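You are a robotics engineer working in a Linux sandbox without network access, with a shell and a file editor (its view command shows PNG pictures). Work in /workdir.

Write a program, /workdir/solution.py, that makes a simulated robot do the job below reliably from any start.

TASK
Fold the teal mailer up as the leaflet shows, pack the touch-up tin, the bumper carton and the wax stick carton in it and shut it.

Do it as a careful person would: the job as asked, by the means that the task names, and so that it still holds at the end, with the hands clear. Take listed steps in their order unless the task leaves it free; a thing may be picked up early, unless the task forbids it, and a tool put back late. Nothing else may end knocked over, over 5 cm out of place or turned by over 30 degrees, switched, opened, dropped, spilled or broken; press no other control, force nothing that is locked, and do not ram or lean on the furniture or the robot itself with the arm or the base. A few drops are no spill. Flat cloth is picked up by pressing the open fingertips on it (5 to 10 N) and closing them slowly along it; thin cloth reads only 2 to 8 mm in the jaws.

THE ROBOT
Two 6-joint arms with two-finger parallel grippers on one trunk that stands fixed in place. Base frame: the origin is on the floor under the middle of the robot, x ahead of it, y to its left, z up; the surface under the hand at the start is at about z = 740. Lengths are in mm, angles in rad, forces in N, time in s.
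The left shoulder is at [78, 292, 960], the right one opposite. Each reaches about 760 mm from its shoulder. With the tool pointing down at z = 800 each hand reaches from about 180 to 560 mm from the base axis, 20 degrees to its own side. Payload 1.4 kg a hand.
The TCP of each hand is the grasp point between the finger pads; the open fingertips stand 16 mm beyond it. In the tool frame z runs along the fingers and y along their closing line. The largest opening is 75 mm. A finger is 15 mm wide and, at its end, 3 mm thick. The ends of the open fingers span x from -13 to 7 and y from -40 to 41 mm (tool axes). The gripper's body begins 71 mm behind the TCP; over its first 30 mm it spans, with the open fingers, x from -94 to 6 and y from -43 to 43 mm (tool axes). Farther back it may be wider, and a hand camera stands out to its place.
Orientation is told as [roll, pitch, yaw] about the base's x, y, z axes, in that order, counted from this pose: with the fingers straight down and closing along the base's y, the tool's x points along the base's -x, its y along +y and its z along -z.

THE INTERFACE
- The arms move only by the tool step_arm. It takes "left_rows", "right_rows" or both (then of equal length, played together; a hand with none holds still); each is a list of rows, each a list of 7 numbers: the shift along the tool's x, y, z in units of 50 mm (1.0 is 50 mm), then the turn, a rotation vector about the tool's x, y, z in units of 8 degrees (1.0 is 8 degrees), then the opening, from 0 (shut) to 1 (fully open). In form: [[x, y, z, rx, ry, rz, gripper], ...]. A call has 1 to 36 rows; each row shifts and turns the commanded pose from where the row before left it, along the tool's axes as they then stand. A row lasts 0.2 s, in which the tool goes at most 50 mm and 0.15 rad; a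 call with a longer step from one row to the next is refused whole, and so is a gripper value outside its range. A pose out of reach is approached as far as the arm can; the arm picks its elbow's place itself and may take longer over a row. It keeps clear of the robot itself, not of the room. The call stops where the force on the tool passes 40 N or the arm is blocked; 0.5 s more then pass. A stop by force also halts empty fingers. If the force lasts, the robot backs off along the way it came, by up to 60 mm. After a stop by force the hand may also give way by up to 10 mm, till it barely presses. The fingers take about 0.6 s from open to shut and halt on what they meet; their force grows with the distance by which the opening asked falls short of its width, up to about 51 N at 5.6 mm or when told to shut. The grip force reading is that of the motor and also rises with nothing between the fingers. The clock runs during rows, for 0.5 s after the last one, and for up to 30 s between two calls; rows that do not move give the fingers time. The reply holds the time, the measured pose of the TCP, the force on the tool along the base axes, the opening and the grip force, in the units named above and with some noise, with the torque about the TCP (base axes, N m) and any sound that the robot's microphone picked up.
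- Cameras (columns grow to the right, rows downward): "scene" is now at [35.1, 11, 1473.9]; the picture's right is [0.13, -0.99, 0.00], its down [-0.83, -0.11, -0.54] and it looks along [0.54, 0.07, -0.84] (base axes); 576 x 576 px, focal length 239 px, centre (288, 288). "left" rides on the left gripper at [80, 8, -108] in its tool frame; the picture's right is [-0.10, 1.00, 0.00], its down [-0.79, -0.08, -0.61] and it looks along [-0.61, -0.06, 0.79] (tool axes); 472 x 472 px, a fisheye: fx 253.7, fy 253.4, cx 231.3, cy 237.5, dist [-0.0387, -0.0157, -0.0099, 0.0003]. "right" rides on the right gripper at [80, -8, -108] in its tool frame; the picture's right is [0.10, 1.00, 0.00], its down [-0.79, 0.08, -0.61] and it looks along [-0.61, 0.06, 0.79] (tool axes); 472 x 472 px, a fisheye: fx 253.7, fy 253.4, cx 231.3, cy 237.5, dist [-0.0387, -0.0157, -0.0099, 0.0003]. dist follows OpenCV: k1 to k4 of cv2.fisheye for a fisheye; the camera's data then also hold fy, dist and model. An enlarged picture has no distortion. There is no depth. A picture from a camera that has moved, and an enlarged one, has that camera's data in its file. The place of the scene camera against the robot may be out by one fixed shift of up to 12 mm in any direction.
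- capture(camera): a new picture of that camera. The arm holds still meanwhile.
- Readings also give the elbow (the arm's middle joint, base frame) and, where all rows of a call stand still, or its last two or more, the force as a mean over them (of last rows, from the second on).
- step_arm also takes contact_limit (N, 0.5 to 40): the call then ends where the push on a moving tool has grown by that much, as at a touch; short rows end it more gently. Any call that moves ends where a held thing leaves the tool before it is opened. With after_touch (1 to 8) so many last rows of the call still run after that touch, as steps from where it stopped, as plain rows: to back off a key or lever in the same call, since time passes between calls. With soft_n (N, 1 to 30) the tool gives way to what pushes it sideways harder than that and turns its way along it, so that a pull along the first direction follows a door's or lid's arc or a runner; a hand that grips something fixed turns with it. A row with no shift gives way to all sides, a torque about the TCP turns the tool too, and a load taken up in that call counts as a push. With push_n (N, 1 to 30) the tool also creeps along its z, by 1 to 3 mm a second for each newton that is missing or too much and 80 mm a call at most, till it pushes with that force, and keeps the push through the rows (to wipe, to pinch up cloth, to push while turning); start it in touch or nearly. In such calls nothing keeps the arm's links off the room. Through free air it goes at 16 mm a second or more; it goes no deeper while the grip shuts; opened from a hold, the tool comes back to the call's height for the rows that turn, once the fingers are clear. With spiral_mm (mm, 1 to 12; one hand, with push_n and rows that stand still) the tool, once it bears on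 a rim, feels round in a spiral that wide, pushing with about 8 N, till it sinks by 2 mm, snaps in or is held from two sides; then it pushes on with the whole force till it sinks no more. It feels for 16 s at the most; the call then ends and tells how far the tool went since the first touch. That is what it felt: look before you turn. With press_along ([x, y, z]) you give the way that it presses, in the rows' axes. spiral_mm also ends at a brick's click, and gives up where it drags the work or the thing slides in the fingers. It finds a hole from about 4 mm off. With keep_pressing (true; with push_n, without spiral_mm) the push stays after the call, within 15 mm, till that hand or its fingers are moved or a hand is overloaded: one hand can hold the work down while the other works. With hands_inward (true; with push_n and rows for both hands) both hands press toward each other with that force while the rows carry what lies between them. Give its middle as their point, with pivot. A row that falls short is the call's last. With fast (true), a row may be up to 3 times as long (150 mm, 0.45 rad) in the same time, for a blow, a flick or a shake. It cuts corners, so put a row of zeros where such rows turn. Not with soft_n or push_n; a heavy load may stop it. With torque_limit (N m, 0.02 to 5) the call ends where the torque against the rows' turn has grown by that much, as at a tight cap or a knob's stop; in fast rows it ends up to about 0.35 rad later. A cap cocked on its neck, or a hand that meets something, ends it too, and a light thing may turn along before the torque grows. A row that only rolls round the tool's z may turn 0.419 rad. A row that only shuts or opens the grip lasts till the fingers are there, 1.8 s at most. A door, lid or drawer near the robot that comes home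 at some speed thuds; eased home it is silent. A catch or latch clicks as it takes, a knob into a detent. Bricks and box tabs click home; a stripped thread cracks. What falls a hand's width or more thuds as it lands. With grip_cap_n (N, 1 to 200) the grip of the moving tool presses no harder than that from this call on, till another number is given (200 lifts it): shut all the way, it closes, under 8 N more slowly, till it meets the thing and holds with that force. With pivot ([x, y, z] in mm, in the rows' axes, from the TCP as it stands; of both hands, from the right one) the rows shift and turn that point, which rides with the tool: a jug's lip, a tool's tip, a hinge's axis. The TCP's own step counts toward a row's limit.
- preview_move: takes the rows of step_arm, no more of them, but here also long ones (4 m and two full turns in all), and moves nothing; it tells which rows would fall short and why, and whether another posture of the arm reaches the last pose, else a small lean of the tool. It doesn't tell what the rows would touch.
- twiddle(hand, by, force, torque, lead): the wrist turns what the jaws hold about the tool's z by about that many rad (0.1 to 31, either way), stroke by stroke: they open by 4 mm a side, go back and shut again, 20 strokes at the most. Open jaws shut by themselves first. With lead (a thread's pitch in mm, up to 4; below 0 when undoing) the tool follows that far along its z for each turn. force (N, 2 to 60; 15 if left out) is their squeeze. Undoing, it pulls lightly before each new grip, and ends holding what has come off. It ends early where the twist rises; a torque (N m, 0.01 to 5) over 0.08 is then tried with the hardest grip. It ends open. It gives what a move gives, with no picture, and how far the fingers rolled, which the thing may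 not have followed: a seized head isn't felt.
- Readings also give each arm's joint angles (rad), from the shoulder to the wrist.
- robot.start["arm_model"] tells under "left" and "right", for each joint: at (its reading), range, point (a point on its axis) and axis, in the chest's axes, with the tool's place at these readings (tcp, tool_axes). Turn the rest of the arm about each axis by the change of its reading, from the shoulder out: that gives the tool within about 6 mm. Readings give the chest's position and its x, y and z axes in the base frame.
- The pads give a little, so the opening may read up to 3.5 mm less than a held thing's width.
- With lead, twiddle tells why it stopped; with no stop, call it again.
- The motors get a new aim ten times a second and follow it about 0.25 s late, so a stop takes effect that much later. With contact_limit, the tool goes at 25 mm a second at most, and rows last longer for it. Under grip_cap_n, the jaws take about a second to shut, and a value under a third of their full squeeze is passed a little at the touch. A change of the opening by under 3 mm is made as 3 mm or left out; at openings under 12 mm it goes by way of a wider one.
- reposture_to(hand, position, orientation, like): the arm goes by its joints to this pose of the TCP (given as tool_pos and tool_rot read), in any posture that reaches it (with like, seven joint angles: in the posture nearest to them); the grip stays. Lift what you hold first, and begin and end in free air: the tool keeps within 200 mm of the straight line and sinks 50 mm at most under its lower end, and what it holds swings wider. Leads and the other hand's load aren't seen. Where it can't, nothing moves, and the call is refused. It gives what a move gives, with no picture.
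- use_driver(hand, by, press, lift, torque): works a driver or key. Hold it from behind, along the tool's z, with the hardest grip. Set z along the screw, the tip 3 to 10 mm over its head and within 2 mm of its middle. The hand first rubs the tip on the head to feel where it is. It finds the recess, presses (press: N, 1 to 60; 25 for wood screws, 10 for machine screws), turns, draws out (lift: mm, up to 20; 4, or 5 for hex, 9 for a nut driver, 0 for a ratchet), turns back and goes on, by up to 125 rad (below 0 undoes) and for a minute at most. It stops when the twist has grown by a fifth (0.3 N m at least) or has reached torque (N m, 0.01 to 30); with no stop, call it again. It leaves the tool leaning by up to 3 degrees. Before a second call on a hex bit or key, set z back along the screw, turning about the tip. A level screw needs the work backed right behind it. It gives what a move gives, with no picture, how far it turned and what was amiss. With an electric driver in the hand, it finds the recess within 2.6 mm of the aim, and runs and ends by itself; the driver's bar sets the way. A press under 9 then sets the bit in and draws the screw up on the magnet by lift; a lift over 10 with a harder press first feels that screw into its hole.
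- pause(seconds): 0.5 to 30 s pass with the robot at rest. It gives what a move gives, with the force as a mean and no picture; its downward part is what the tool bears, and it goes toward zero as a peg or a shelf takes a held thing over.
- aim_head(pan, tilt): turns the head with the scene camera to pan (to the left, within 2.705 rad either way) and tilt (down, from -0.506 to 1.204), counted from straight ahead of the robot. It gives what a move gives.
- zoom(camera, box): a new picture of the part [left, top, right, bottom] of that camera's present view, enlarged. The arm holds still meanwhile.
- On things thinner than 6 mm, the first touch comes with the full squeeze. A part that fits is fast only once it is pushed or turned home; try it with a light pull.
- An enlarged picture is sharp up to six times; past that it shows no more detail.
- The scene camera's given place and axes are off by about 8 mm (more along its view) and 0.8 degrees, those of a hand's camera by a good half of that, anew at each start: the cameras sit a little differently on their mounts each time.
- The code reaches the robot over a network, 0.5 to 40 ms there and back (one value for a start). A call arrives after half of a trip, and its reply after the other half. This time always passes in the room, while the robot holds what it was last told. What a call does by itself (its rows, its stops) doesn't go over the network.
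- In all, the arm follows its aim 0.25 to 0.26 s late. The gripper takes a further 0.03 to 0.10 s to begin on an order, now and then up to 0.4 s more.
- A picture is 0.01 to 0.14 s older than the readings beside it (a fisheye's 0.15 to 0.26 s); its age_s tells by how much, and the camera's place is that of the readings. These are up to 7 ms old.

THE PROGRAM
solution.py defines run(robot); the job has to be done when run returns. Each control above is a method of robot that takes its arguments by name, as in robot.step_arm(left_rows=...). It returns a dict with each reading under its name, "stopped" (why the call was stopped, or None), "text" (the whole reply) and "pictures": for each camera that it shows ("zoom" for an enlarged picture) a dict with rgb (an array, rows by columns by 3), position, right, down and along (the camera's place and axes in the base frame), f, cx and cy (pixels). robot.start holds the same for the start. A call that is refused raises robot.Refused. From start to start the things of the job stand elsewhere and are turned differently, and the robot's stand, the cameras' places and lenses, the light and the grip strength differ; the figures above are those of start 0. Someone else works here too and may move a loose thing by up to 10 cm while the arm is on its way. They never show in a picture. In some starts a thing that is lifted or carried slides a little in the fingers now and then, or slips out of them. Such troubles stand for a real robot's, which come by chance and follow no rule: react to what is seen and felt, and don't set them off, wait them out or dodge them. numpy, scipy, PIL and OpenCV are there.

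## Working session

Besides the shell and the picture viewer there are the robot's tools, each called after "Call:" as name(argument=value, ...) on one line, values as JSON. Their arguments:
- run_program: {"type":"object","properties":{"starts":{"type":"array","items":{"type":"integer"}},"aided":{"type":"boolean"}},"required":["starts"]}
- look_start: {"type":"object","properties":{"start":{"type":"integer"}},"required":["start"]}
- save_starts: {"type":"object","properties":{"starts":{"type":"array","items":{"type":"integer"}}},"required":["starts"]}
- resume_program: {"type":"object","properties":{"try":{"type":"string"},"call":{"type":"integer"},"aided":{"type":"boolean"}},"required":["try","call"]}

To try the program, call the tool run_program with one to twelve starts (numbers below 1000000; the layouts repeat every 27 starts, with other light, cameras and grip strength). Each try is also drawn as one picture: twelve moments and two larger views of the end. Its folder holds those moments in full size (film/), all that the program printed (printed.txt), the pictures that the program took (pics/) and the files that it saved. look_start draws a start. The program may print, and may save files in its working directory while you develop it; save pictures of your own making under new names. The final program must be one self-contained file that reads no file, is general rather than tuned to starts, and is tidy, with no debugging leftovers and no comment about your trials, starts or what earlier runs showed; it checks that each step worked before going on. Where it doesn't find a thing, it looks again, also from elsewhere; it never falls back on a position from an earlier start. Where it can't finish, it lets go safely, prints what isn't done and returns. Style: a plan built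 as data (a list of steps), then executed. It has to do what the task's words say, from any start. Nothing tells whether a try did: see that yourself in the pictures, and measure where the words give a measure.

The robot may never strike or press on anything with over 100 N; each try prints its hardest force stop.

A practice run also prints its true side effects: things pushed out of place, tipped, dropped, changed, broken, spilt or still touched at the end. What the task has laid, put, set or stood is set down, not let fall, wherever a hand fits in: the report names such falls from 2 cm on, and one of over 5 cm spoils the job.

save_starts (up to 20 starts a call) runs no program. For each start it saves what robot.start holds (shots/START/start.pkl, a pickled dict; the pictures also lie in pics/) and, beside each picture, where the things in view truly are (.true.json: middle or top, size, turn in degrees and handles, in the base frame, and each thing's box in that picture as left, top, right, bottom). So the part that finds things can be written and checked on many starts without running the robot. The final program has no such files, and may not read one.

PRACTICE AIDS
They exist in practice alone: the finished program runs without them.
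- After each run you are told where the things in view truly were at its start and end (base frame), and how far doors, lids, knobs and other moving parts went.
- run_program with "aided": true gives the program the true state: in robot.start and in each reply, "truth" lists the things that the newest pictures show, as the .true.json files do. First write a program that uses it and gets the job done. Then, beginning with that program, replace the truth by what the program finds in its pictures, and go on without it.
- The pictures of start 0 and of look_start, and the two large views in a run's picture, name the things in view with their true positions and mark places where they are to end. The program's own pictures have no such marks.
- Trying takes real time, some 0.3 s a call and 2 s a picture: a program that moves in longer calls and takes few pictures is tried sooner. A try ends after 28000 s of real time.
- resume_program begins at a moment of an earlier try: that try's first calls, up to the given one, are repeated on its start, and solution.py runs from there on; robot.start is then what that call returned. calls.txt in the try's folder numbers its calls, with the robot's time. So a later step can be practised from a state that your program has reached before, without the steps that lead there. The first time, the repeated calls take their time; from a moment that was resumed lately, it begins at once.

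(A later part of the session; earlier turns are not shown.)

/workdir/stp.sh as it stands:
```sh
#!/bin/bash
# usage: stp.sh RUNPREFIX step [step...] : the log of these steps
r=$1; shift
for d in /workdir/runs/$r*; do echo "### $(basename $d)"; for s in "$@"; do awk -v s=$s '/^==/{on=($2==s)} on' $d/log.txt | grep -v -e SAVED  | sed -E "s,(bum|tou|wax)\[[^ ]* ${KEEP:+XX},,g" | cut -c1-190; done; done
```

```bash
cd /workdir && cat src/1_geometry.py src/2_mailer.py; sed -n 1,335p src/3_vision.py | head -c 19000
```

```text
"""Folds the teal mailer, packs the tin and the two cartons in it and shuts it.

The mailer is modelled as stiff panels joined by creases. Fitting that model to the teal outline in a picture gives
the mailer's place, the angles of its creases and the errors of the arm that carries the camera. One hand holds the
mailer while the other bends a panel past its goal, so that it springs back to a right angle. PLAN, at the end, lists
the steps and the check of each; after trouble the robot lets go, looks afresh and repeats what is not done.

Lengths are in mm, forces in N and angles in degrees (joint angles in rad). The mailer's frame has its origin under
the middle of the base, with u to the right, v towards the lid and z up. Moves are written for the right hand; the
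left hand takes their mirror image.
"""
import contextlib
import itertools
import math
import re
from collections import Counter, namedtuple

import cv2
import numpy as np
from numpy.linalg import inv, norm
from scipy.linalg import block_diag
from scipy.ndimage import map_coordinates
from scipy.optimize import least_squares
from scipy.spatial.transform import Rotation

DEG = np.pi / 180
TABLE = 740
HANDS = ('left', 'right')
SIDE = {'left': -1, 'right': 1}
OTHER = {'left': 'right', 'right': 'left'}


class Trouble(Exception):
    """A step has not gone as planned."""


# ---- Geometry ----

DOWNWARD = np.diag([-1., 1., -1.])  # the tool's axes when it points straight down


def vec(*values):
    return np.array(values, float)


def cos_sin(angle):
    return vec(math.cos(angle * DEG), math.sin(angle * DEG))


def wrap(angle):
    return (angle + 180) % 360 - 180


def sweep(start, end, count):
    """`count` even steps from `start`, which is left out, to `end`."""
    return np.linspace(start, end, count + 1)[1:]


def mirror(hand):
    return vec(SIDE[hand], 1, 1)


def skew(a):
    return np.array([[0, -a[2], a[1]], [a[2], 0, -a[0]], [-a[1], a[0], 0]])


def rotation(rotvec):
    angle = norm(rotvec)
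    K = skew(rotvec / max(angle, 1e-12))
    return np.eye(3) + math.sin(angle) * K + (1 - math.cos(angle)) * K @ K


def rotvec_of(X):
    return Rotation.from_matrix(X[:3, :3]).as_rotvec()


def turn(axis, angle):
    return rotation(np.eye(3)['xyz'.index(axis)] * angle * DEG)


def from_axes(axes):
    """The rotation that is nearest to three rounded axes."""
    return Rotation.from_matrix(np.array(axes, float).T).as_matrix()


def aim(camera, lean=0, towards=0):
    """A tool orientation: its camera stands at one azimuth, and its fingers lean from straight down towards another."""
    c, s = cos_sin(towards)
    return rotation(vec(s, -c, 0) * lean * DEG) @ turn('z', camera - 180) @ DOWNWARD


def pose(R=np.eye(3), p=(0, 0, 0)):
    X = np.eye(4)
    X[:3, :3], X[:3, 3] = R, p
    return X


def apply(X, points):
    return np.asarray(points, float) @ X[:3, :3].T + X[:3, 3]


def blend(X, Y, t):
    return pose(X[:3, :3] @ rotation(t * rotvec_of(inv(X) @ Y)), X[:3, 3] + t * (Y[:3, 3] - X[:3, 3]))


def flat(x, y, yaw):
    """The pose of something that lies on the table."""
    return pose(turn('z', yaw), (x, y, TABLE))


def yaw_of(X):
    return math.atan2(X[1, 0], X[0, 0]) / DEG


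def close(X, Y, distance, angle):
    return norm(X[:2, 3] - Y[:2, 3]) < distance and abs(wrap(yaw_of(X) - yaw_of(Y))) < angle


def cuboid(xs, ys, zs):
    return np.array(list(itertools.product(xs, ys, zs)), float)


def cylinder(a, b, radius, sides=8):
    a, b = vec(*a), vec(*b)
    axis = (b - a) / norm(b - a)
    e = np.cross(axis, (.3, .5, .8))
    ring = np.array([cos_sin(360 * i / sides) for i in range(sides)]) @ (e, np.cross(axis, e)) * radius / norm(e)
    return np.vstack([a + ring, b + ring])


DESK = flat(0, 0, -90)  # the table in front of the robot, with axes like those of a mailer that lies square to it


# ---- The mailer ----

Panel = namedtuple('Panel', 'parent crease outward outline')
HALF_CARD = 1.35  # half the card's thickness


def mirrored(outline):
    return [(-u, v) for u, v in outline[::-1]]


def blank():
    """The panels as they lie in the flat blank: each has a point on its crease and the direction from there into it."""
    def both(outline):
        return outline + mirrored(outline)

    notch = [(6, -116), (10, -120), (11, -125.3)]
    corner = [(88, 276), (86, 285.5), (81, 292.5), (74, 296.5), (66, 298)]
    tabs = [(247.5, -42), (251, -40), (251, -20), (247.5, -18), (247.5, 18), (251, 20), (251, 40), (247.5, 42)]
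    curve = [(100, 128.8), (110, 132.6), (120, 138.3), (130, 146.8), (140, 157.5)]
    panels = {
        'base': Panel(None, (0, 0), (0, 1), both([(103.4, -56.4), (103.4, 56.5)])),
        'front': Panel('base', (0, -56.4), (0, -1), [(0, -114.5)] + both(notch + [(100, -125.3), (100, -56.4)])),
        'back': Panel('base', (0, 56.5), (0, 1), both([(100, 56.5), (100, 125.5)])),
        'lid': Panel('back', (0, 125.5), (0, 1), both([(92.4, 125.5), (92.4, 235)])),
        'tuck': Panel('lid', (0, 235), (0, 1), both([(88, 235)] + corner)),
    }
    right_side = (
        ('front ear', 'front', [(100, -123.5), (129, -121.5), (153, -107), (153, -64), (149.5, -60.3), (100, -60.3)]),
        ('back ear', 'back', [(100, 60.3), (149.5, 60.3), (153, 64), (153, 107), (129, 121.5), (100, 123.5)]),
        ('outer', 'base', [(103.4, -57), (110, -58), (172.2, -58), (172.2, 58), (110, 58), (103.4, 57)]),
        ('top', 'outer', [(172.2, -56), (179.2, -54), (179.2, 54), (172.2, 56)]),
        ('inner', 'top', [(179.2, -54), (247.5, -51), *tabs, (247.5, 51), (179.2, 54)]),
        ('wing', 'lid', [(92.4, 128), *curve, (152.5, 174), (152.5, 207.5), (92.4, 229)]),
    )
    for hand, side in SIDE.items():
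        for name, parent, outline in right_side:
            panels[f'{hand} {name}'] = Panel(parent if parent in panels else f'{hand} {parent}',
                                             (side * outline[0][0], 0), (side, 0),
                                             outline if side > 0 else mirrored(outline))
    return panels


PANELS = blank()
CREASES = list(PANELS)[1:]  # a crease has the name of the panel beyond it
CORNERS = {name: np.array([(u, v, 0) for u, v in panel.outline], float) for name, panel in PANELS.items()}
OUTLINE = np.vstack(list(CORNERS.values()))
SLOTS = [np.array([(95, 18), (100, 18), (100, 42), (95, 42)]) * (su, sv) for su in (1, -1) for sv in (1, -1)]


def sided(hand, values):
    """Completes names such as 'wing' with the hand's side."""
    return {name if name in PANELS else f'{hand} {name}': x for name, x in values.items()}


def crease_axis(name):
    u, v = PANELS[name].outward
    return vec(v, -u, 0)


def fold(angles):
    """For each panel, the pose that takes its points from the flat blank into the folded mailer."""
    poses = {'base': pose(p=(0, 0, HALF_CARD))}
    for name in CREASES:
        R, point = rotation(crease_axis(name) * angles.get(name, 0) * DEG), vec(*PANELS[name].crease, 0)
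        poses[name] = poses[PANELS[name].parent] @ pose(R, point - R @ point)
    return poses


def hangs_on(name, crease):
    return name == crease or name != 'base' and hangs_on(PANELS[name].parent, crease)


def raster(name):
    """A panel's area in the flat blank, on a grid of 1 mm."""
    corners = np.round((CORNERS[name][:, :2] + 310) * 8).astype(np.int32)
    return cv2.fillPoly(np.zeros((620, 620), np.uint8), [corners], 1, shift=3)


def cell(points):
    index = np.clip(points[..., :2] + 310.5, 0, 619).astype(int)
    return index[..., 1], index[..., 0]


def rim_points():
    """Points along the panels' edges and the slots, each with the number of its panel and its outward normal."""
    rows = []
    for number, (name, panel) in enumerate(PANELS.items()):
        for loop, sign in [(np.array(panel.outline), 1)] + [(slot, -1) for slot in SLOTS if name == 'base']:
            ends = np.roll(loop, -1, 0)
            sign *= np.sign(np.sum(loop[:, 0] * ends[:, 1] - loop[:, 1] * ends[:, 0]))
            for a, b in zip(loop, ends):
                length = norm(b - a)
                along, count = (b - a) / length, max(1, int((length - 3) / 4)) * (length >= 6)
                for i in range(count):
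                    u, v = a + along * ((i + .5) / count * (length - 3) + 1.5)
                    if not (abs(u) > 246 and 16 < abs(v) < 44):  # the tabs vanish in the slots
                        rows.append((number, u, v, 0, sign * along[1], -sign * along[0], 0))
    rows = np.array(rows)
    return rows[:, 0].astype(int), rows[:, 1:4], rows[:, 4:]


MOVED_BY = np.array([[hangs_on(name, crease) for crease in CREASES] for name in PANELS])
AREAS = np.array([raster(name) for name in PANELS])
RIM_PANEL, RIM_POINT, RIM_NORMAL = rim_points()
RIM_IS_CUT = ~AREAS.any(0)[cell(RIM_POINT + 1.6 * RIM_NORMAL)] | (np.abs(RIM_POINT[:, :2]) < (101, 45)).all(1)


def ray_hits(poses, points):
    """For each panel and each ray from the origin through a point: the share of the way at which they meet, or inf."""
    into = inv(poses)
    origin, ray = into[:, None, :3, 3], np.einsum('kij,nj->kni', into[:, :3, :3], points)
    share = -origin[..., 2] / (ray[..., 2] + 1e-12)
    on_panel = AREAS[(np.arange(len(poses))[:, None], *cell(origin + share[..., None] * ray))] > 0
    return np.where(on_panel & (share > 0), share, np.inf)


# ---- Seeing the mailer ----

Rim = namedtuple('Rim', 'panel points pixels normals')
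Fit = namedtuple('Fit', 'pose twist covariance angles spread seen matched')
CELL = 4
TABLE_GRID = np.stack(np.meshgrid(np.arange(0, 1000, CELL), np.arange(-700, 700, CELL), TABLE, indexing='ij'), -1)[:, :, 0]


def camera_pose(picture):
    return pose(from_axes([picture['right'], picture['down'], picture['along']]), picture['position'])


class View:
    """A picture with its camera. Pixels that may show the given parts of the robot are not `free`."""

    def __init__(self, picture, place, far_parts=(), near_parts=()):
        self.pose, self.rgb, self.dist = place, picture['rgb'], picture.get('dist')
        self.focal, self.centre = vec(picture['f'], picture.get('fy', picture['f'])), vec(picture['cx'], picture['cy'])
        self.smooth = cv2.GaussianBlur(self.rgb.astype(np.float32), (0, 0), .7)
        red, green = self.smooth[..., 0], self.smooth[..., 1]
        self.chroma = green - red
        hue = self.chroma / (green + red + 10)
        self.teal = np.clip((hue - .05) / .2, 0, 1)
        grey = ((hue > -.09) & (hue < .14) | (self.smooth.max(2) < 14)).astype(np.uint8)
        grey = cv2.morphologyEx(grey, cv2.MORPH_OPEN, np.ones((5, 5)))
        robot = grey & cv2.dilate(self.cover(far_parts), np.ones((25, 25))) | self.cover(near_parts)
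        self.free = cv2.dilate(robot, np.ones((7, 7))) == 0
        if self.dist is not None:
            rows, columns = np.indices(hue.shape)
            self.free &= np.hypot(columns - self.centre[0], rows - self.centre[1]) < 1.02 * self.focal[0]

    def project(self, points):
        """The pixels of points that are given in the camera's frame."""
        if self.dist is None:
            return self.centre + self.focal * points[..., :2] / np.maximum(points[..., 2:], 1)
        radius = norm(points[..., :2], axis=-1, keepdims=True) + 1e-9
        angle = np.arctan2(radius, points[..., 2:])
        stretch = np.polyval([*self.dist[::-1], 1], np.minimum(angle, 1.3) ** 2)
        return self.centre + self.focal * points[..., :2] / radius * angle * stretch

    def pixels(self, points):
        return self.project(apply(inv(self.pose), points))

    def on_table(self, pixels, height):
        rays = (pixels - self.centre) / self.focal
        if self.dist is not None:
            rays = cv2.fisheye.undistortPoints(rays[:, None], np.eye(3), vec(*self.dist))[:, 0]
        rays = rays @ self.pose[:3, :2].T + self.pose[:3, 2]
        return self.pose[:3, 3] + rays * (TABLE + height - self.pose[2, 3]) / np.minimum(rays[:, 2:], -.05)

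    def cover(self, bodies):
        """The pixels that convex bodies cover."""
        mask = np.zeros(self.rgb.shape[:2], np.uint8)
        for corners in bodies:
            corners = apply(inv(self.pose), corners)
            points = (corners[:, None] + corners).reshape(-1, 3) / 2
            pixels = np.clip(self.project(points[points[:, 2] > 15]), -3000, 3000).astype(np.int32)
            if len(pixels) > 2:
                cv2.fillConvexPoly(mask, cv2.convexHull(pixels), 1)
        return mask

    @staticmethod
    def sample(image, pixels, outside=0):
        return map_coordinates(image, [pixels[..., 1] - .5, pixels[..., 0] - .5], order=1, cval=outside)

    def usable(self, pixels):
        index, size = np.floor(pixels).astype(int), np.array(self.free.shape[::-1])
        column, row = np.moveaxis(np.clip(index, 0, size - 1), -1, 0)
        return ((index > 2) & (index < size - 3)).all(-1) & self.free[row, column]

    def rectified(self, image, grid=TABLE_GRID):
        """The image's values at a grid of points in the room; 0 where they are hidden."""
        points = apply(inv(self.pose), grid)
        pixels = self.project(points)
        shown = self.usable(pixels) & (points[..., 2] > .3 * norm(points, axis=-1))
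        return (self.sample(image.astype(np.float32), pixels) * shown).astype(np.float32)

    def rim(self, panels, chosen=True):
        """The edge points that should show, for the panels' poses in the camera's frame."""
        index = np.nonzero(np.broadcast_to(chosen, RIM_PANEL.shape))[0]
        X = panels[RIM_PANEL[index]]
        face, origin = X[:, :3, 2], X[:, :3, 3]
        near_face = -np.sign(np.sum(face * origin, 1))[:, None] * face * HALF_CARD
        points = np.einsum('nij,nj->ni', X[:, :3, :3], RIM_POINT[index]) + origin + near_face
        outward = np.einsum('nij,nj->ni', X[:, :3, :3], RIM_NORMAL[index])
        pixels = self.project(points)
        normals = (self.project(points + .1 * np.cross(face, outward)) - pixels)[:, ::-1] * (1, -1)
        normals /= norm(normals, axis=1, keepdims=True) + 1e-12
        normals *= np.sign(np.sum(normals * (self.project(points + .1 * outward) - pixels), 1))[:, None]
        distance = norm(points, axis=1)
        hits = ray_hits(panels, points)
        hits[RIM_PANEL[index], np.arange(len(index))] = np.inf
        shown = ((1 - hits.min(0)) * distance < 2) & (points[:, 2] > .3 * distance)
        # Against other card an edge shows only by its brown cut face.
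        pixel_size, facing = distance / self.focal[0], -np.sum(outward * points, 1) / distance
        beside = outward + points * (facing / distance)[:, None]
        beside *= (3.5 * pixel_size / (norm(beside, axis=1) + 1e-9))[:, None]
        on_card = ray_hits(panels, points + beside).min(0) < np.inf
        shown &= ~on_card | RIM_IS_CUT[index] & (2 * HALF_CARD * facing > 1.2 * pixel_size)
        return Rim(RIM_PANEL[index][shown], points[shown], pixels[shown], normals[shown])

    def contrast(self, pixels, normals):
        """How clearly teal ends at these pixels, from 0 to 1."""
        inner, outer = (self.sample(self.chroma, pixels + side * normals) for side in (-2.5, 2.5))
        return np.clip((inner - outer) / (np.abs(inner) + 6), 0, 1) * self.sample(self.teal, pixels - 2.5 * normals)

    def match(self, pixels, normals, reach):
        """How far along its normal the teal ends at each pixel, and whether it does within `reach`."""
        offsets = np.arange(-reach - 2.5, reach + 2.51, .5)
        line = pixels[:, None] + offsets[:, None] * normals[:, None]
        chroma, teal = self.sample(self.chroma, line), self.sample(self.teal, line)
        j = np.arange(5, len(offsets) - 5)
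        drop = np.clip((chroma[:, j - 4] - chroma[:, j + 4]) / (np.abs(chroma[:, j - 4]) + 6), 0, 1)
        drop *= teal[:, j - 5] * self.usable(line[:, j])
        before, slope, after = (chroma[:, k - 1] - chroma[:, k + 1] for k in (j - 1, j, j + 1))
        merit = drop * (drop > .3) * (slope >= np.maximum(before, after)) * (slope > 1)
        k, i = j[(merit * (1 - .5 * np.abs(offsets[j]) / reach)).argmax(1)], np.arange(len(pixels))
        excess = chroma[i, k] - (chroma[i, k - 4] + chroma[i, k + 4]) / 2
        fine = np.clip(excess / np.maximum(chroma[i, k - 1] - chroma[i, k + 1], 1e-3), -1, 1)
        return offsets[k] + fine, merit.max(1) > 0


def panel_poses(mailer, angles):
    return mailer @ np.array(list(fold(angles).values()))


def refine(view, expected, covariance, angles, slack, start=None):
    """Fits the model to the picture's edges.

    `expected` is the mailer's pose in the camera's frame and `covariance` that of its twist; `slack` tells how many
    degrees each crease may differ from `angles`. The fit begins at the pose `start`, if one is given.
    """
    n, current = len(CREASES), expected if start is None else start
    prior = block_diag(np.diag([(slack.get(name, .01) * DEG) ** -2 for name in CREASES]), inv(covariance))
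    offset = current @ inv(expected)
    change, fitted = np.r_[np.zeros(n), offset[:3, 3], rotvec_of(offset)], angles
    for reach in (20, 12, 8, 5, 3, 3):
        panels = panel_poses(current, fitted)
        rim = view.rim(panels)
        seen = rim.panel[view.usable(rim.pixels)]
        error, found = view.match(rim.pixels, rim.normals, reach)
        error, (panel, points, pixels, normals) = error[found], (x[found] for x in rim)
        slope = np.stack([np.sum((view.project(points + .1 * e) - pixels) * normals, 1) / .1 for e in np.eye(3)], 1)
        swings = [np.cross(points - apply(X, (*PANELS[name].crease, 0)), slope) @ X[:3, :3] @ crease_axis(name)
                  for name, X in zip(CREASES, panels[1:])]
        J = np.c_[MOVED_BY[panel] * np.stack(swings, 1), slope, np.cross(points, slope)]
        step = np.zeros(n + 6)
        for softness in (2, 1, 1, 1, 1):
            outlier = 1 + ((error - J @ step) / max(reach / 4, .8) / softness) ** 2
            weight = outlier ** (-1 if reach > 4 else -2) / max(reach / 2, 1.5) ** 2
            information = J.T @ (J * weight[:, None]) + prior
            step = np.linalg.solve(information, J.T @ (weight * error) - prior @ change)
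        change += step
        fitted = {name: angles[name] + x / DEG for name, x in zip(CREASES, change)}
        current = pose(rotation(step[n + 3:]), step[n:n + 3]) @ current
    spread, names = inv(information), np.array(list(PANELS))
    return Fit(current, change[n:], spread[n:, n:], fitted, dict(zip(CREASES, np.sqrt(np.diag(spread)) / DEG)),
               Counter(names[seen]), Counter(names[panel[np.abs(error - J @ step) < 1.3]]))


def agreement(fit):
    """The share of the expected edge points that the picture bears out."""
    return fit.matched.total() / max(fit.seen.total(), 90)


def edge_merit(view, panels, crease):
    """How well the picture shows the edges of all that hangs on a crease."""
    rim = view.rim(panels, MOVED_BY[RIM_PANEL, CREASES.index(crease)])
    contrast = np.max([view.contrast(rim.pixels + shift * rim.normals, rim.normals) for shift in (-2, 0, 2)], 0)
    return np.sum((contrast - .35)[view.usable(rim.pixels)])


def best_fit(view, mailer, covariance, angles, slack, other_place=None):
    """The best of the fits that begin as expected, at another place, and with other angles of the loose creases."""
    expected, start = inv(view.pose) @ mailer, None
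    fit = refine(view, expected, covariance, angles, slack)
    if other_place is not None:
        other = refine(view, expected, covariance, angles, slack, inv(view.pose) @ other_place)
        if other.matched.total() > fit.matched.total():
            fit, start = other, inv(view.pose) @ other_place
    for name in CREASES:
        if slack[name] > 3 and fit.matched[name] < .7 * fit.seen[name] + 4:
            low, high = angles[name] - 4 * slack[name], angles[name] + 4 * slack[name]
            trials = np.arange(max(low, -3 if angles[name] >= 0 else -70), min(high, 178), 2.5)
            likeliest = max(trials, key=lambda x: edge_merit(view, panel_poses(fit.pose, {**fit.angles, name: x}), name))
            other = refine(view, expected, covariance, {**angles, name: likeliest}, slack, start)
            if other.matched.total() > fit.matched.total() + 3:
                fit, angles = other, {**angles, name: likeliest}
    return fit


def search(view, angles, near=None, reach=150, turning=180):
    """The mailer's rough pose: where its outline covers the most teal and the least of anything else."""
    half, eye = 85, view.pose[:3, 3]
    teal = view.rectified(2 * view.teal - 1)
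    if near is None:
        near = flat(*TABLE_GRID[np.unravel_index(cv2.blur(np.maximum(teal, 0), (50, 50)).argmax(), teal.shape)][:2], 0)
    allowed, padded = norm(TABLE_GRID - near[:3, 3], axis=-1) < reach, np.pad(teal, half)
    outlines = [apply(X, CORNERS[name]) for name, X in fold(angles).items()]
    best, most = None, 500
    for yaw in yaw_of(near) + np.arange(-turning, turning, 3):
        shape = np.zeros((2 * half + 1,) * 2, np.float32)
        for outline in outlines:
            corners = apply(flat(*near[:2, 3], yaw), outline)
            shadow = eye + (corners - eye) * (eye[2] - TABLE) / np.maximum(eye[2] - corners[:, 2:], 30)
            cv2.fillPoly(shape, [np.round((shadow - near[:3, 3])[:, 1::-1] / CELL + half).astype(np.int32)], 1)
        score = cv2.matchTemplate(padded, shape, cv2.TM_CCORR) * allowed
        if score.max() > most:
            best, most = flat(*TABLE_GRID[np.unravel_index(score.argmax(), score.shape)][:2], yaw), score.max()
    return best


def postures(crease):
    """Angles to try for a crease, together with those of the creases that run on from it."""
    hand, _, kind = crease.rpartition(' ')
    if kind == 'outer':
        return [sided(hand, {'outer': outer, 'top': .45 * bend, 'inner': .55 * bend})
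                for outer in range(0, 91, 10) for bend in range(0, 181, 12)]
    if kind == 'lid':
        return [{'lid': lid, 'tuck': tuck} for lid in range(0, 91, 10) for tuck in range(0, 91, 15)]
    angles = {'ear': range(-45, 110, 9), 'wing': range(-18, 110, 9), 'front': range(0, 100, 9), 'back': range(0, 100, 9)}
    return [{crease: angle} for angle in angles.get(kind, ())]


def rescan(views, mailer, angles, creases):
    """The angles of creases that may stand anywhere: each in turn is set where the outline best covers the teal."""
    gains = [(2 * view.teal - 1) * view.free * (norm(mailer[:3, 3] - view.pose[:3, 3]) / view.focal[0]) ** 2
             for view in views]  # in square millimetres

    def merit(trial):
        panels = [apply(mailer @ X, CORNERS[name]) for name, X in fold(trial).items()]
        total = -100 * sum(abs(trial[name] - angles[name]) ** .5 for name in creases)
        for view, gain in zip(views, gains):
            mask = np.zeros(gain.shape, np.uint8)
            for corners in panels:
                outline = np.linspace(corners, np.roll(corners, -1, 0), 3, endpoint=False, axis=1).reshape(-1, 3)
                cv2.fillPoly(mask, [np.clip(view.pixels(outline), -3000, 3000).astype(np.int32)], 1)
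            total += cv2.mean(gain, mask)[0] * cv2.countNonZero(mask)
        return total

    best = dict(angles)
    for name in 2 * creases:
        best = max([best] + [{**best, **trial} for trial in postures(name)], key=merit)
    for name in creases:
        best = max(({**best, name: best[name] + change} for change in (0, -3, 3, -6, 6)), key=merit)
    return best


# ---- Seeing the other things ----

SIZES = {'tin': (54, 54, 22), 'wax stick carton': (80, 28, 19), 'bumper carton': (70, 45, 20)}
FAN = np.array([cos_sin(angle) for angle in np.arange(0, 360, 11.25)]).T


def tints(view):
    """The logarithms of red, green and blue, measured against those of the wooden table top."""
    colours = np.log(view.smooth + 5)
    red, green, blue = colours.transpose(2, 0, 1)
    wood = view.free & (red > green) & (red - green < .4) & (green - blue > .2)
    return (colours - np.median(colours[wood if wood.any() else view.free], 0)).transpose(2, 0, 1)


def colour_mask(view, name):
    red, green, blue = tints(view)
    if name == 'tin':
        return cv2.morphologyEx(((blue - red > .3) & view.free).astype(np.uint8), cv2.MORPH_OPEN, np.ones((5, 5)))
    mask = red - green > .33 if name == 'bumper carton' else (green - blue > .22) & (np.abs(red - green) < .28)
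    return cv2.morphologyEx(cv2.medianBlur((mask & view.free).astype(np.uint8), 3), cv2.MORPH_CLOSE, np.ones((13, 13)))


def fit_item(view, name, hull):
    """The pose on the table at which a thing best fills an outline in the picture, and the misfit that is left."""
    length, width, height = SIZES[name]
    shape = (cylinder((0, 0, height - 1), (0, 0, height), length / 2 - 3, 16) if name == 'tin' else
             cuboid((-length / 2, length / 2), (-width / 2, width / 2), (0, height)))
    middle = view.on_table(hull, shape[:, 2].mean()).mean(0)
    scale, extent = view.focal[0] / norm(middle - view.pose[:3, 3]), (hull @ FAN).max(0)

    def gaps(x):
        return np.r_[((view.pixels(apply(flat(*x[:3]), shape)) @ FAN).max(0) + x[3] - extent) / scale, x[3]]

    fits = [least_squares(gaps, vec(*middle[:2], yaw, 0), loss='soft_l1', max_nfev=25)
            for yaw in ((0,) if name == 'tin' else (0, 45, 90, 135))]
    fit = min(fits, key=lambda f: f.cost)
    return flat(*fit.x[:3]), (np.abs(fit.fun).mean() * scale + max(abs(fit.x[3]) - 2, 0)) / (1 + 1.5 * scale)


def find_item(view, name, near=None):
    """The pose of the tin or a carton on the table, from the outline of its colour; None if it does not show."""
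    (red, green, blue), mask, length = tints(view), colour_mask(view, name), SIZES[name][0]
    best, least = None, 2
    for contour in cv2.findContours(mask, cv2.RETR_EXTERNAL, cv2.CHAIN_APPROX_NONE)[0]:
        hull = cv2.convexHull(contour)[:, 0] + .5
        ground = view.on_table(hull, 15)[:, :2]
        middle, size = (ground.min(0) + ground.max(0)) / 2, norm(np.ptp(ground, axis=0))
        if len(contour) < 25 or not (.7 * length < size < 2.6 * length and 150 < middle[0] < 850 and abs(middle[1]) < 680):
            continue
        x, y, w, h = cv2.boundingRect(contour)
        patch = np.s_[y:y + h, x:x + w]
        printed = np.ptp(np.percentile(green[patch][mask[patch] > 0], (10, 95))) > .6 and green[patch].max() > -.4
        if name == 'tin' and (not printed or view.teal[patch].mean() > .3):
            continue
        ring = hull.mean(0) + 1.7 * (contour[:, 0] - hull.mean(0))
        on_wood = np.mean((np.abs(view.sample(blue - red, ring, 9)) < .25) & (view.sample(green, ring) > -.9))
        if on_wood > .4 if near is None else norm(middle - near[:2, 3]) < 160:
            place, error = fit_item(view, name, hull)
            if error < least:
                best, least = place, error
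    return best


def find_in_box(view, mailer, name):
    """The points (u, v) of a thing's top that show between the walls of the box; None if it is not there."""
    grid = np.stack(np.meshgrid(np.arange(-93, 94), np.arange(-28, 54), SIZES[name][2] + 3), -1)[:, :, 0]
    mask = colour_mask(view, name)
    if name == 'tin':  # its label is bluer than the card
        _, green, blue = tints(view)
        mask = blue - green > np.median((blue - green)[view.teal > .9]) + .2
    mask = (view.rectified(mask, apply(mailer, grid)) > .5).astype(np.uint8)
    mask = cv2.morphologyEx(cv2.morphologyEx(mask, cv2.MORPH_OPEN, np.ones((3, 3))), cv2.MORPH_CLOSE, np.ones((17, 17)))
    _, labels, stats, _ = cv2.connectedComponentsWithStats(mask)
    areas = stats[1:, cv2.CC_STAT_AREA]
    return grid[labels == 1 + areas.argmax()][:, :2] if areas.max(initial=0) > 400 else None


def find_leaflet(view):
    """How far ahead the foot of the leaflet stands; None if it does not show."""
    red, _, blue = tints(view)
    paper = (view.rectified((blue - red > .35) & (red > -.25)) > .5).astype(np.uint8)
    paper = cv2.morphologyEx(paper, cv2.MORPH_OPEN, np.ones((1, 12)))
    paper *= (TABLE_GRID[..., 0] > 450) & (np.abs(TABLE_GRID[..., 1]) < 400)
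    rows = np.nonzero(paper.sum(1) > 10)[0]
    return CELL * rows[0] if len(rows) else None
```

```bash
cd /workdir && ./stp.sh 101_start28 15 16 | head -120; ./stp.sh 101_start32 16 | head -60; ./stp.sh 101_start29 16 19
```

```text
### 101_start28
== 15 stand the front wall upright
[333] straighten:9  | l [139,-91,83] e[-1,-3,3] g0
[334] see l straighten:10 191 0.81  [ 0.2 -1.5 -0.3]
[335] straighten:12 front=90 | l [94,-76,49] e[4,-2,1] g0
[336] straighten:13 front=92 | l [94,-73,49] e[4,-1,0] g0
[337] straighten:13  | l [95,-73,49] e[5,-3,0] g0
[338] straighten:13  | l [94,-73,50] e[4,-5,0] g0
[339] straighten:13  | l [94,-73,50] e[4,-5,0] g0
[341] straighten:15 m[397,1]-91 | l [141,-85,82] e[1,1,3] g0
[342] see l straighten:16 199 0.76  [-1.8 -1.3 -0.5]
[343] straighten:17  | l [218,-83,132] e[4,2,3] g0
== 15 stand the front wall upright
[412] straighten:9  | l [136,-90,80] e[-3,-1,0] g0
[413] see l straighten:10 169 0.73  [0.6 1.2 0.2] lt:15/34 li:30/14
[414] straighten:12 lo=68 lt=47 m[393,4]-86 | l [88,-100,65] e[-2,-26,17] g0
[415] straighten:13 li=14 lo=69 lt=45 m[395,3]-88 | l [88,-93,67] e[-2,-21,18] g0
[416] straighten:13 li=11 lo=68 lt=51 m[399,1]-90 | l [89,-81,64] e[-1,-12,15] g0
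[417] straighten:13 lo=62 lt=62 m[404,-1]-93 | l [93,-66,58] e[3,2,8] g0
[418] straighten:13 li=12 lo=58 lt=66 m[405,-2]-94 | l [96,-63,54] e[6,4,4] g0
[420] straighten:15 li=15 lo=50 lt=37 m[406,-2]-94 | l [140,-83,80] e[0,3,1] g0
[421] see l straighten:16 40 0.17 REJECTED [0. 0. 0.] lt:15/37 li:30/15 front:90/81
[422] see l straighten:16 43 0.18 REJECTED [0. 0. 0.] lt:15/37 li:30/15 front:90/81
TROUBLE 15 the mailer is not as expected
RECOVER
[423] withdraw:8  | l [229,293,141] e[0,1,0] g0
[424] withdraw:8 m[400,-7]-94 rfe=87 | r [94,378,108] e[0,1,2] g0
[425] let_go:14  | l [430,210,208] e[0,0,-2] g0
[427] let_go:14 lo=49 | r [432,211,211] e[2,1,1] g0
[429] survey:2  | l [430,210,209] e[0,0,-1] g0 | r [431,211,211] e[1,1,1] g0
[432] locate_mailer:9  | l [194,334,179] e[-2,0,-1] g75 | r [203,333,179] e[-1,-1,-1] g75
[434] see l locate_mailer:15 167 0.92  [4.4 0.9 0.7] lfe:84/90 lt:21/36 li:32/15 rfe:91/87
[434] see r locate_mailer:15 219 0.87  [ 1.8 -2.2  2. ] lfe:84/90 lt:21/36 li:32/15 rfe:83/87
rescan lfe:84>84/90 lo:49>52/49 lt:21>21/36 li:32>32/15 rfe:83>83/87 rw:22>24/21
[436] see l locate_mailer:15 167 0.81  [0.6 0.  0.6] lfe:84/90 lt:18/36 li:34/15 rfe:83/87
[436] see r locate_mailer:15 208 0.85  [ 1.6 -0.5  1.7] lfe:84/90 lt:18/36 li:34/15 rfe:83/87 rbe:76/80
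[436] find tin (array([567.8, 318.6]), -7) [565, 318, 751]-69
[436] find bum (array([ 486.9, -417.9]), -14) [482, -415, 750]165
[436] find wax (array([ 375.7, -457.2]), -25) [371, -456, 749]-26
recovered lfe:84/90 lt:18/36 li:34/15 rfe:83/87
== 15 stand the front wall upright
[437] change_hold:6  | l [235,-27,188] e[5,3,-2] g75 | r [234,-29,188] e[4,1,-2] g75
[438] take:1  | r [91,-25,104] e[-1,-2,-2] g0
[439] see r take:2 229 0.85  [ 0.6  1.3 -1.8] lfe:84/90 lt:18/36 li:34/15
[440] take:3  | r [68,-21,21] e[1,-2,-3] g0
[441] see r take:4 138 0.84  [ 0.9  1.  -0.9] lfe:84/90 lt:18/36 li:34/15
[442] take:5  | r [62,-20,7] e[0,-1,-1] g0
[443] take:9  | r [62,-19,2] e[2,-1,0] g0
[444] straighten:9  | l [138,-92,80] e[-1,-3,1] g0
[445] see l straighten:10 162 0.72  [ 2.  -0.2 -0.7] lfe:84/90 lt:18/36 li:34/15
[446] straighten:12 li=9 lo=60 lt=64 m[403,-9]-96 | l [92,-94,63] e[2,-21,14] g0
[447] straighten:13 li=13 lt=61 m[406,-11]-98 | l [92,-86,63] e[2,-14,14] g0
[448] straighten:13 lo=58 lt=64 | l [93,-83,61] e[3,-14,11] g0
[449] straighten:13 li=17 lo=51 lt=71 m[412,-15]-102 | l [98,-66,54] e[8,2,4] g0
[450] straighten:13 lo=47 lt=78 | l [101,-63,49] e[11,5,-1] g0
[452] straighten:15 li=15 lo=51 lt=44 m[414,-16]-103 | l [140,-85,80] e[0,1,1] g0
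[453] see l straighten:16 37 0.16 REJECTED [0. 0. 0.] lfe:84/90 lt:18/44 li:34/15 front:90/81
[454] see l straighten:16 35 0.16 REJECTED [0. 0. 0.] lfe:84/90 lt:18/44 li:34/15 front:90/81
TROUBLE 15 the mailer is not as expected
RECOVER
[455] withdraw:8 m[413,-16]-103 | l [232,332,141] e[1,0,0] g0
[456] withdraw:8 m[410,-18]-103 | r [101,376,108] e[1,2,1] g0
[457] let_go:14  | l [430,208,209] e[0,-2,-1] g0
[459] let_go:14  | r [432,210,211] e[2,0,1] g0
[461] survey:2  | l [430,209,209] e[0,-1,-1] g0 | r [431,211,211] e[1,1,1] g0
[464] locate_mailer:9  | l [180,340,180] e[0,-2,0] g75 | r [218,343,179] e[-2,1,-1] g75
[466] see l locate_mailer:15 179 0.86  [-2.6 -0.8 -0. ] lfe:85/90 lt:18/44 li:38/15
[466] see r locate_mailer:15 189 0.92  [ 0.9 -3.4  2.2] lfe:85/90 lt:18/44 li:38/15 rfe:83/87 rbe:76/80
rescan lfe:85>85/90 lt:18>18/44 li:38>38/15 rfe:83>83/87 rw:21>24/21
[468] see l locate_mailer:15 174 0.83  [0.  0.1 0.2] lfe:84/90 lt:22/44 li:38/15 rfe:83/87 rw:24/21
[468] see r locate_mailer:15 188 0.91  [-0.2 -0.4  1.2] lfe:84/90 lt:22/44 li:38/15 rfe:84/87 rbe:76/80
[468] find tin (array([570.8, 320.3]), 3) [565, 318, 751]-69
[468] find bum (array([ 486.1, -417.5]), 165) [482, -415, 750]165
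[468] find wax (array([ 374.4, -457. ]), -24) [371, -456, 749]-26
recovered lfe:84/90 lt:22/44 li:38/15
== 15 stand the front wall upright
[469] take:1  | r [92,-23,104] e[0,0,-1] g0
[470] see r take:2 231 0.86  [ 1.8  1.5 -2.7] lfe:84/90 lt:22/44 li:38/15
[471] take:3  | r [67,-20,22] e[-1,0,-2] g0
[472] see r take:4 133 0.82  [-0.5  0.1 -0.6] lfe:84/90 lt:22/44 li:38/15
[473] take:5  | r [63,-20,8] e[1,-2,0] g0
[474] take:9  | r [62,-20,2] e[2,-2,0] g0
[475] straighten:9  | l [137,-90,80] e[-2,-1,1] g0
[476] see l straighten:10 168 0.73  [ 1.3 -1.  -0.9] lfe:84/90 lt:22/44 li:38/15
[477] straighten:12 lfe=96 li=19 lo=61 lt=89 m[411,-19]-103 | l [85,-95,63] e[-5,-21,16] g0
[478] straighten:13 front=89 lfe=90 li=24 lo=59 lt=87 | l [85,-83,65] e[-5,-11,16] g0
[479] straighten:13  | l [86,-82,65] e[-4,-12,15] g0
[480] straighten:13 m[412,-20]-104 | l [88,-79,63] e[-2,-12,13] g0
[481] straighten:13 m[413,-20]-104 | l [88,-78,63] e[-2,-10,13] g0
[483] straighten:15 li=15 lo=48 lt=50 m[413,-20]-105 | l [142,-86,80] e[2,0,1] g0
[484] see l straighten:16 159 0.69  [-2.4 -3.7 -0.5] lfe:84/90 lt:22/50 li:38/15
[485] straighten:17  | l [218,-85,129] e[3,1,0] g0
== 16 roll the left side wall and latch it
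[344] turn_side:34  | l [275,-10,32] e[0,-2,2] g0
[345] turn_side:35 li=29 lo=8 lt=10 | l [190,-10,12] e[2,-2,2] g0
[346] turn_side:41 li=27 lo=14 | l [187,-7,25] e[-1,1,6] g0
[347] turn_side:41 li=21 lo=24 lt=6 | l [181,-8,39] e[0,0,4] g0
[348] turn_side:41 li=18 lo=38 lt=4 | l [169,-10,55] e[-1,-2,1] g0
[349] turn_side:41 lo=53 | l [153,-12,69] e[0,-4,-1] g0
[350] turn_side:41 lo=67 | l [137,-11,79] e[0,-3,-1] g6
[351] turn_side:41 lbe=88 lo=76 | l [123,-8,84] e[2,0,0] g16
[352] turn_side:41 lbe=89 lo=87 | l [108,-10,84] e[1,-2,-1] g26
[353] turn_side:41 back=88 lbe=96 lfe=96 lo=91 lt=35 | l [98,-9,79] e[4,-1,-6] g29
[354] turn_side:41  | l [98,-8,79] e[8,0,-3] g32
[355] turn_side:41 lbe=97 lfe=97 lt=51 m[398,0]-91 | l [96,-8,78] e[8,0,-1] g32
[356] turn_side:41 lt=63 | l [94,-8,76] e[9,0,1] g32
[357] turn_side:41 lt=65 | l [94,-8,77] e[10,0,5] g31
[358] turn_side:41 li=20 lt=67 m[398,0]-92 | l [92,-7,77] e[9,1,9] g28
!! 359 stopped in row 2 (left hand): FORCE (the readings are from after the stop)
[359] turn_side:41 lbe=93 lfe=94 li=26 lt=66 m[399,-1]-92 | l [77,-6,77] e[0,0,0] g29
TROUBLE 16 a hand was held up
RECOVER
[360] withdraw:8 li=15 lt=35 lid=-1 | l [130,339,158] e[-1,-1,0] g26
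[361] withdraw:8 lfe=90 | r [89,375,110] e[-1,0,0] g0
[362] let_go:14  | l [430,208,206] e[0,-2,-4] g26
[364] let_go:14 lo=50 | r [430,210,210] e[0,0,0] g0
[366] survey:2  | l [429,209,206] e[-1,-1,-4] g26 | r [430,210,210] e[0,0,0] g0
[369] locate_mailer:9  | l [200,328,179] e[-2,-1,-1] g75 | r [197,330,180] e[-1,1,0] g75
[371] see l locate_mailer:15 159 0.68  [-16.5  -5.8   0. ] lfe:86/90 lt:80/35 lo:90/50 li:45/15 lbe:83/93 lid:4/-1
[371] see r locate_mailer:15 213 0.8  [-15.9  -3.5   2.4] lfe:86/90 lt:80/35 lo:91/50 li:45/15 lbe:83/93 rbe:88/92
### 101_start32
== 16 roll the left side wall and latch it
[306] turn_side:34  | l [275,-13,28] e[0,-5,-2] g0
[307] turn_side:35 li=29 lo=7 lt=9 m[392,-1]-91 | l [192,-10,8] e[4,-2,-2] g0
[308] turn_side:41 li=27 lo=13 | l [189,-8,22] e[2,0,2] g0
[309] turn_side:41 li=21 lo=24 lt=6 | l [181,-9,40] e[0,-1,4] g0
[310] turn_side:41 li=19 lo=39 lt=5 | l [170,-9,57] e[0,-1,2] g0
[311] turn_side:41 li=18 lo=53 | l [153,-14,68] e[0,-6,-2] g0
[312] turn_side:41 lbe=87 lo=67 lt=4 | l [137,-10,80] e[0,-2,0] g6
[313] turn_side:41 lbe=88 lo=77 | l [122,-7,85] e[1,1,1] g16
[314] turn_side:41 lbe=89 lo=87 | l [109,-9,82] e[2,-1,-4] g26
[315] turn_side:41 lbe=101 lfe=102 li=16 lo=91 lt=12 m[393,-1]-91 | l [102,-6,77] e[8,2,-7] g32
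[316] turn_side:41 lt=15 m[394,-2]-92 | l [101,-4,78] e[11,4,-3] g32
[317] turn_side:41 lbe=105 lfe=105 lt=31 | l [98,-4,78] e[11,4,-1] g32
[318] turn_side:41 lbe=107 lfe=107 lt=52 | l [95,-4,77] e[10,4,2] g32
[319] turn_side:41 lt=57 | l [94,-4,77] e[11,4,5] g32
[320] turn_side:41 lt=60 | l [93,-4,77] e[10,4,9] g28
[321] turn_side:41 lbe=104 lfe=105 lt=62 | l [92,-4,75] e[11,4,12] g28
[322] turn_side:41 lbe=96 lfe=96 li=23 lt=66 | l [91,-4,73] e[11,4,17] g24
[323] turn_side:41 lbe=90 lfe=93 lt=69 | l [89,-5,70] e[15,3,24] g30 Fl33
!! 324 stopped in row 2 (left hand): the force on the tool passed its limit at 41 N (the readings are from after the stop)
[324] turn_side:41  | l [92,-2,77] e[0,0,0] g38
TROUBLE 16 a hand was held up
RECOVER
[325] withdraw:8 li=16 lt=36 | l [104,333,166] e[-2,-1,-5] g38
[326] withdraw:8  | r [85,369,111] e[-1,-1,1] g0
[327] let_go:14  | l [430,210,202] e[0,0,-8] g38
[329] let_go:14 lbe=86 lo=51 | r [430,210,211] e[0,0,1] g0
[331] survey:2  | l [430,210,205] e[0,0,-5] g38 | r [430,210,211] e[0,0,1] g0
[334] locate_mailer:9  | l [202,323,177] e[-2,-1,-3] g75 | r [194,325,180] e[-2,2,0] g75
[336] see l locate_mailer:15 147 0.75  [ 1.7 -5.5  0. ] lt:88/36 li:52/16
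[336] see r locate_mailer:15 226 0.86  [-0.7 -3.9  1.7] rfe:90/94 lt:88/36 li:52/16 rbe:88/92
rescan lt:88>27/36 li:52>33/16 rfe:90>90/94 rw:28>31/28
[338] see l locate_mailer:15 190 0.94  [1.9 1.7 0.8] rfe:90/94 lt:20/36 li:34/16
[338] see r locate_mailer:15 233 0.93  [ 0.8 -0.3  0.9] rfe:89/94 lt:20/36 li:34/16 rbe:88/92
[338] find bum (array([ 552.3, -316.8]), -174) [548, -320, 750]-2
[338] find wax (array([ 493. , -418.6]), -14) [486, -419, 749]165
[338] find tin (array([340.5, 499.9]), 0) [342, 491, 751]169
recovered rfe:89/94 lt:20/36 li:34/16
== 16 roll the left side wall and latch it
[339] change_hold:6  | l [235,-27,187] e[5,3,-3] g75 | r [233,-29,188] e[3,1,-2] g75
[340] take:1  | r [92,-23,104] e[0,-1,-1] g0
[341] see r take:2 210 0.86  [ 0.3 -0.  -1.9] lt:20/36 li:34/16
[342] take:3  | r [68,-19,22] e[1,0,-2] g0
[343] see r take:4 112 0.78  [ 0.3  1.  -0.9] lt:20/36 li:34/16
[344] take:5  | r [64,-19,7] e[2,-1,-1] g0
[345] take:9  | r [63,-19,2] e[3,-1,0] g0
[346] turn_side:40  | l [154,-10,70] e[0,-2,0] g0
[347] turn_side:41 lo=52 | l [150,-11,70] e[-4,-3,0] g0
[348] turn_side:41 lo=64 | l [133,-12,83] e[-4,-4,4] g6
[349] turn_side:41 lbe=88 lo=70 lt=39 | l [121,-9,86] e[0,-1,2] g16
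[350] turn_side:41 li=17 lo=78 lt=44 | l [107,-8,87] e[1,0,1] g26
[351] turn_side:41 lbe=91 li=21 lo=90 lt=61 | l [93,-11,77] e[0,-3,-7] g32
[352] turn_side:41 lt=59 | l [90,-8,80] e[0,0,-2] g32
[353] turn_side:41 li=24 lt=65 | l [87,-7,77] e[0,1,-2] g32
[354] turn_side:41 li=26 lt=66 | l [85,-6,76] e[0,2,1] g32
[355] turn_side:41  | l [84,-5,76] e[0,3,4] g31
[356] turn_side:41  | l [81,-4,75] e[-1,4,8] g30
[357] turn_side:41 li=25 lt=67 | l [81,-5,74] e[-1,3,12] g28
[358] turn_side:41  | l [79,-5,74] e[-1,3,18] g25
### 101_start29
== 16 roll the left side wall and latch it
[321] turn_side:34  | l [274,-9,29] e[-1,-1,-1] g0
[322] turn_side:35 li=33 lo=5 lt=10 | l [190,-7,9] e[2,1,-1] g0
[323] turn_side:41 li=31 lo=11 | l [186,-4,22] e[-1,4,3] g0
[324] turn_side:41 li=24 lo=22 lt=8 | l [181,-7,37] e[-1,1,1] g0
[325] turn_side:41 lo=38 | l [168,-9,55] e[-2,-1,0] g0
[326] turn_side:41 li=23 lo=53 | l [153,-11,69] e[-1,-3,-1] g0
[327] turn_side:41 lo=66 lt=7 | l [136,-12,76] e[-1,-4,-3] g6
[328] turn_side:41 lo=77 | l [122,-10,82] e[0,-2,-2] g16
[329] turn_side:41 lo=87 | l [105,-5,88] e[-1,3,2] g26
[330] turn_side:41 lbe=90 li=34 lo=90 lt=25 | l [93,-6,82] e[0,2,-2] g30
[331] turn_side:41 li=36 lt=27 | l [90,-5,84] e[0,3,3] g30
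[332] turn_side:41 li=40 lt=43 | l [85,-6,79] e[-2,2,1] g30
[333] turn_side:41 li=38 lt=56 | l [84,-6,76] e[-1,2,0] g30
[334] turn_side:41 front=91 lt=66 | l [81,-7,72] e[-2,1,0] g30
[335] turn_side:41 li=44 lt=68 | l [79,-8,68] e[-3,0,1] g30
[336] turn_side:41 li=42 lo=89 lt=98 | l [82,-11,55] e[0,-3,-8] g25
[337] turn_side:41 li=47 | l [80,-12,50] e[0,-4,-6] g25
[338] turn_side:41  | l [74,-12,42] e[0,-4,-4] g32
[339] turn_side:41  | l [68,-8,34] e[1,0,-3] g39
[340] turn_side:41  | l [66,-7,33] e[1,1,-1] g39
[341] turn_side:41 li=54 lo=90 lt=99 | l [74,-5,28] e[1,3,0] g32
[342] turn_side:41 li=66 lt=96 | l [82,-5,28] e[1,3,3] g24
[343] roll_side:10 li=110 lt=71 | l [101,-5,30] e[1,3,0] g9
[344] roll_side:12 lt=69 | l [100,-5,30] e[0,3,0] g14
[345] roll_side:13 back=87 lt=71 | l [100,-5,30] e[0,3,0] g9
[346] roll_side:15  | l [101,-6,29] e[1,2,3] g9
[347] roll_side:15 li=108 lt=72 | l [101,-6,28] e[1,2,6] g9
!! 348  heard:click, click
[348] roll_side:15 li=100 lt=80 m[405,-1]-88 | l [101,-7,26] e[1,1,7] g9
[349] roll_side:19  | l [100,-4,30] e[0,4,4] g9
[350] roll_side:20 back=88 li=99 | l [100,-5,30] e[0,3,4] g16
[351] roll_side:25  | l [96,-6,32] e[-3,2,4] g24
[352] roll_side:26  | l [101,-48,99] e[2,0,-1] g24
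== 19 roll the right side wall and latch it
[390] turn_side:34  | r [275,-8,28] e[0,0,-2] g0
[391] turn_side:35 ri=32 ro=6 rt=10 | r [189,-7,9] e[1,1,-1] g0
[392] turn_side:41 ri=29 ro=12 rt=9 | r [186,-6,21] e[-1,2,2] g0
[393] turn_side:41 ri=22 ro=24 rt=6 | r [179,-7,37] e[-2,1,2] g0
[394] turn_side:41 ri=20 ro=39 rt=4 | r [167,-8,55] e[-3,0,0] g0
[395] turn_side:41 ro=54 | r [152,-10,69] e[-2,-2,-1] g0
[396] turn_side:41 ro=68 | r [135,-9,78] e[-2,-1,-2] g6
[397] turn_side:41 ro=79 | r [120,-9,82] e[-2,-1,-2] g15
[398] turn_side:41 ro=88 | r [107,-9,83] e[0,-1,-3] g26
[399] turn_side:41 m[405,0]-88 rbe=99 rfe=98 ro=91 rt=28 | r [98,-6,79] e[4,2,-5] g32
[400] turn_side:41  | r [97,-6,80] e[7,2,-2] g32
[401] turn_side:41 rbe=101 rfe=100 rt=51 | r [94,-6,78] e[7,2,-1] g32
[402] turn_side:41 m[406,1]-88 rbe=98 rfe=98 ri=29 rt=64 | r [80,-8,77] e[-5,0,1] g28
[403] turn_side:41 rbe=94 rfe=94 ri=31 rt=73 | r [78,-9,72] e[-5,-1,0] g30
[404] turn_side:41 rt=81 | r [78,-9,68] e[-5,-1,1] g30
[405] turn_side:41 rbe=92 rfe=91 ri=32 rt=94 | r [79,-9,62] e[-3,-1,0] g26
[406] turn_side:41 m[405,1]-88 rbe=90 ri=48 ro=89 rt=98 | r [79,-10,50] e[-1,-2,-6] g24
[407] turn_side:41 m[406,1]-88 rfe=90 ri=47 | r [73,-9,44] e[0,-1,-3] g31
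[408] turn_side:41 ri=46 | r [66,-7,36] e[-1,1,-1] g39
[409] turn_side:41 ri=47 | r [65,-6,33] e[0,2,-1] g39
[410] turn_side:41 ri=59 rt=99 | r [75,-5,27] e[2,3,-1] g28
[411] turn_side:41 ri=68 rt=94 | r [81,-5,26] e[0,3,1] g24
[412] roll_side:10 ri=108 rt=73 | r [99,-5,30] e[-1,3,0] g9
[413] roll_side:12 ri=100 rt=79 | r [99,-5,30] e[-1,3,0] g14
!! 414  heard:click, click
[414] roll_side:13 rt=80 | r [99,-5,30] e[-1,3,0] g9
[415] roll_side:15  | r [99,-6,28] e[-1,2,2] g9
[416] roll_side:19  | r [100,-4,30] e[0,4,2] g9
[417] roll_side:20 front=90 ri=99 | r [101,-6,30] e[1,2,2] g16
[418] roll_side:25  | r [96,-6,31] e[-3,2,3] g24
[419] roll_side:26 back=89 | r [98,-46,101] e[-1,2,1] g24
```

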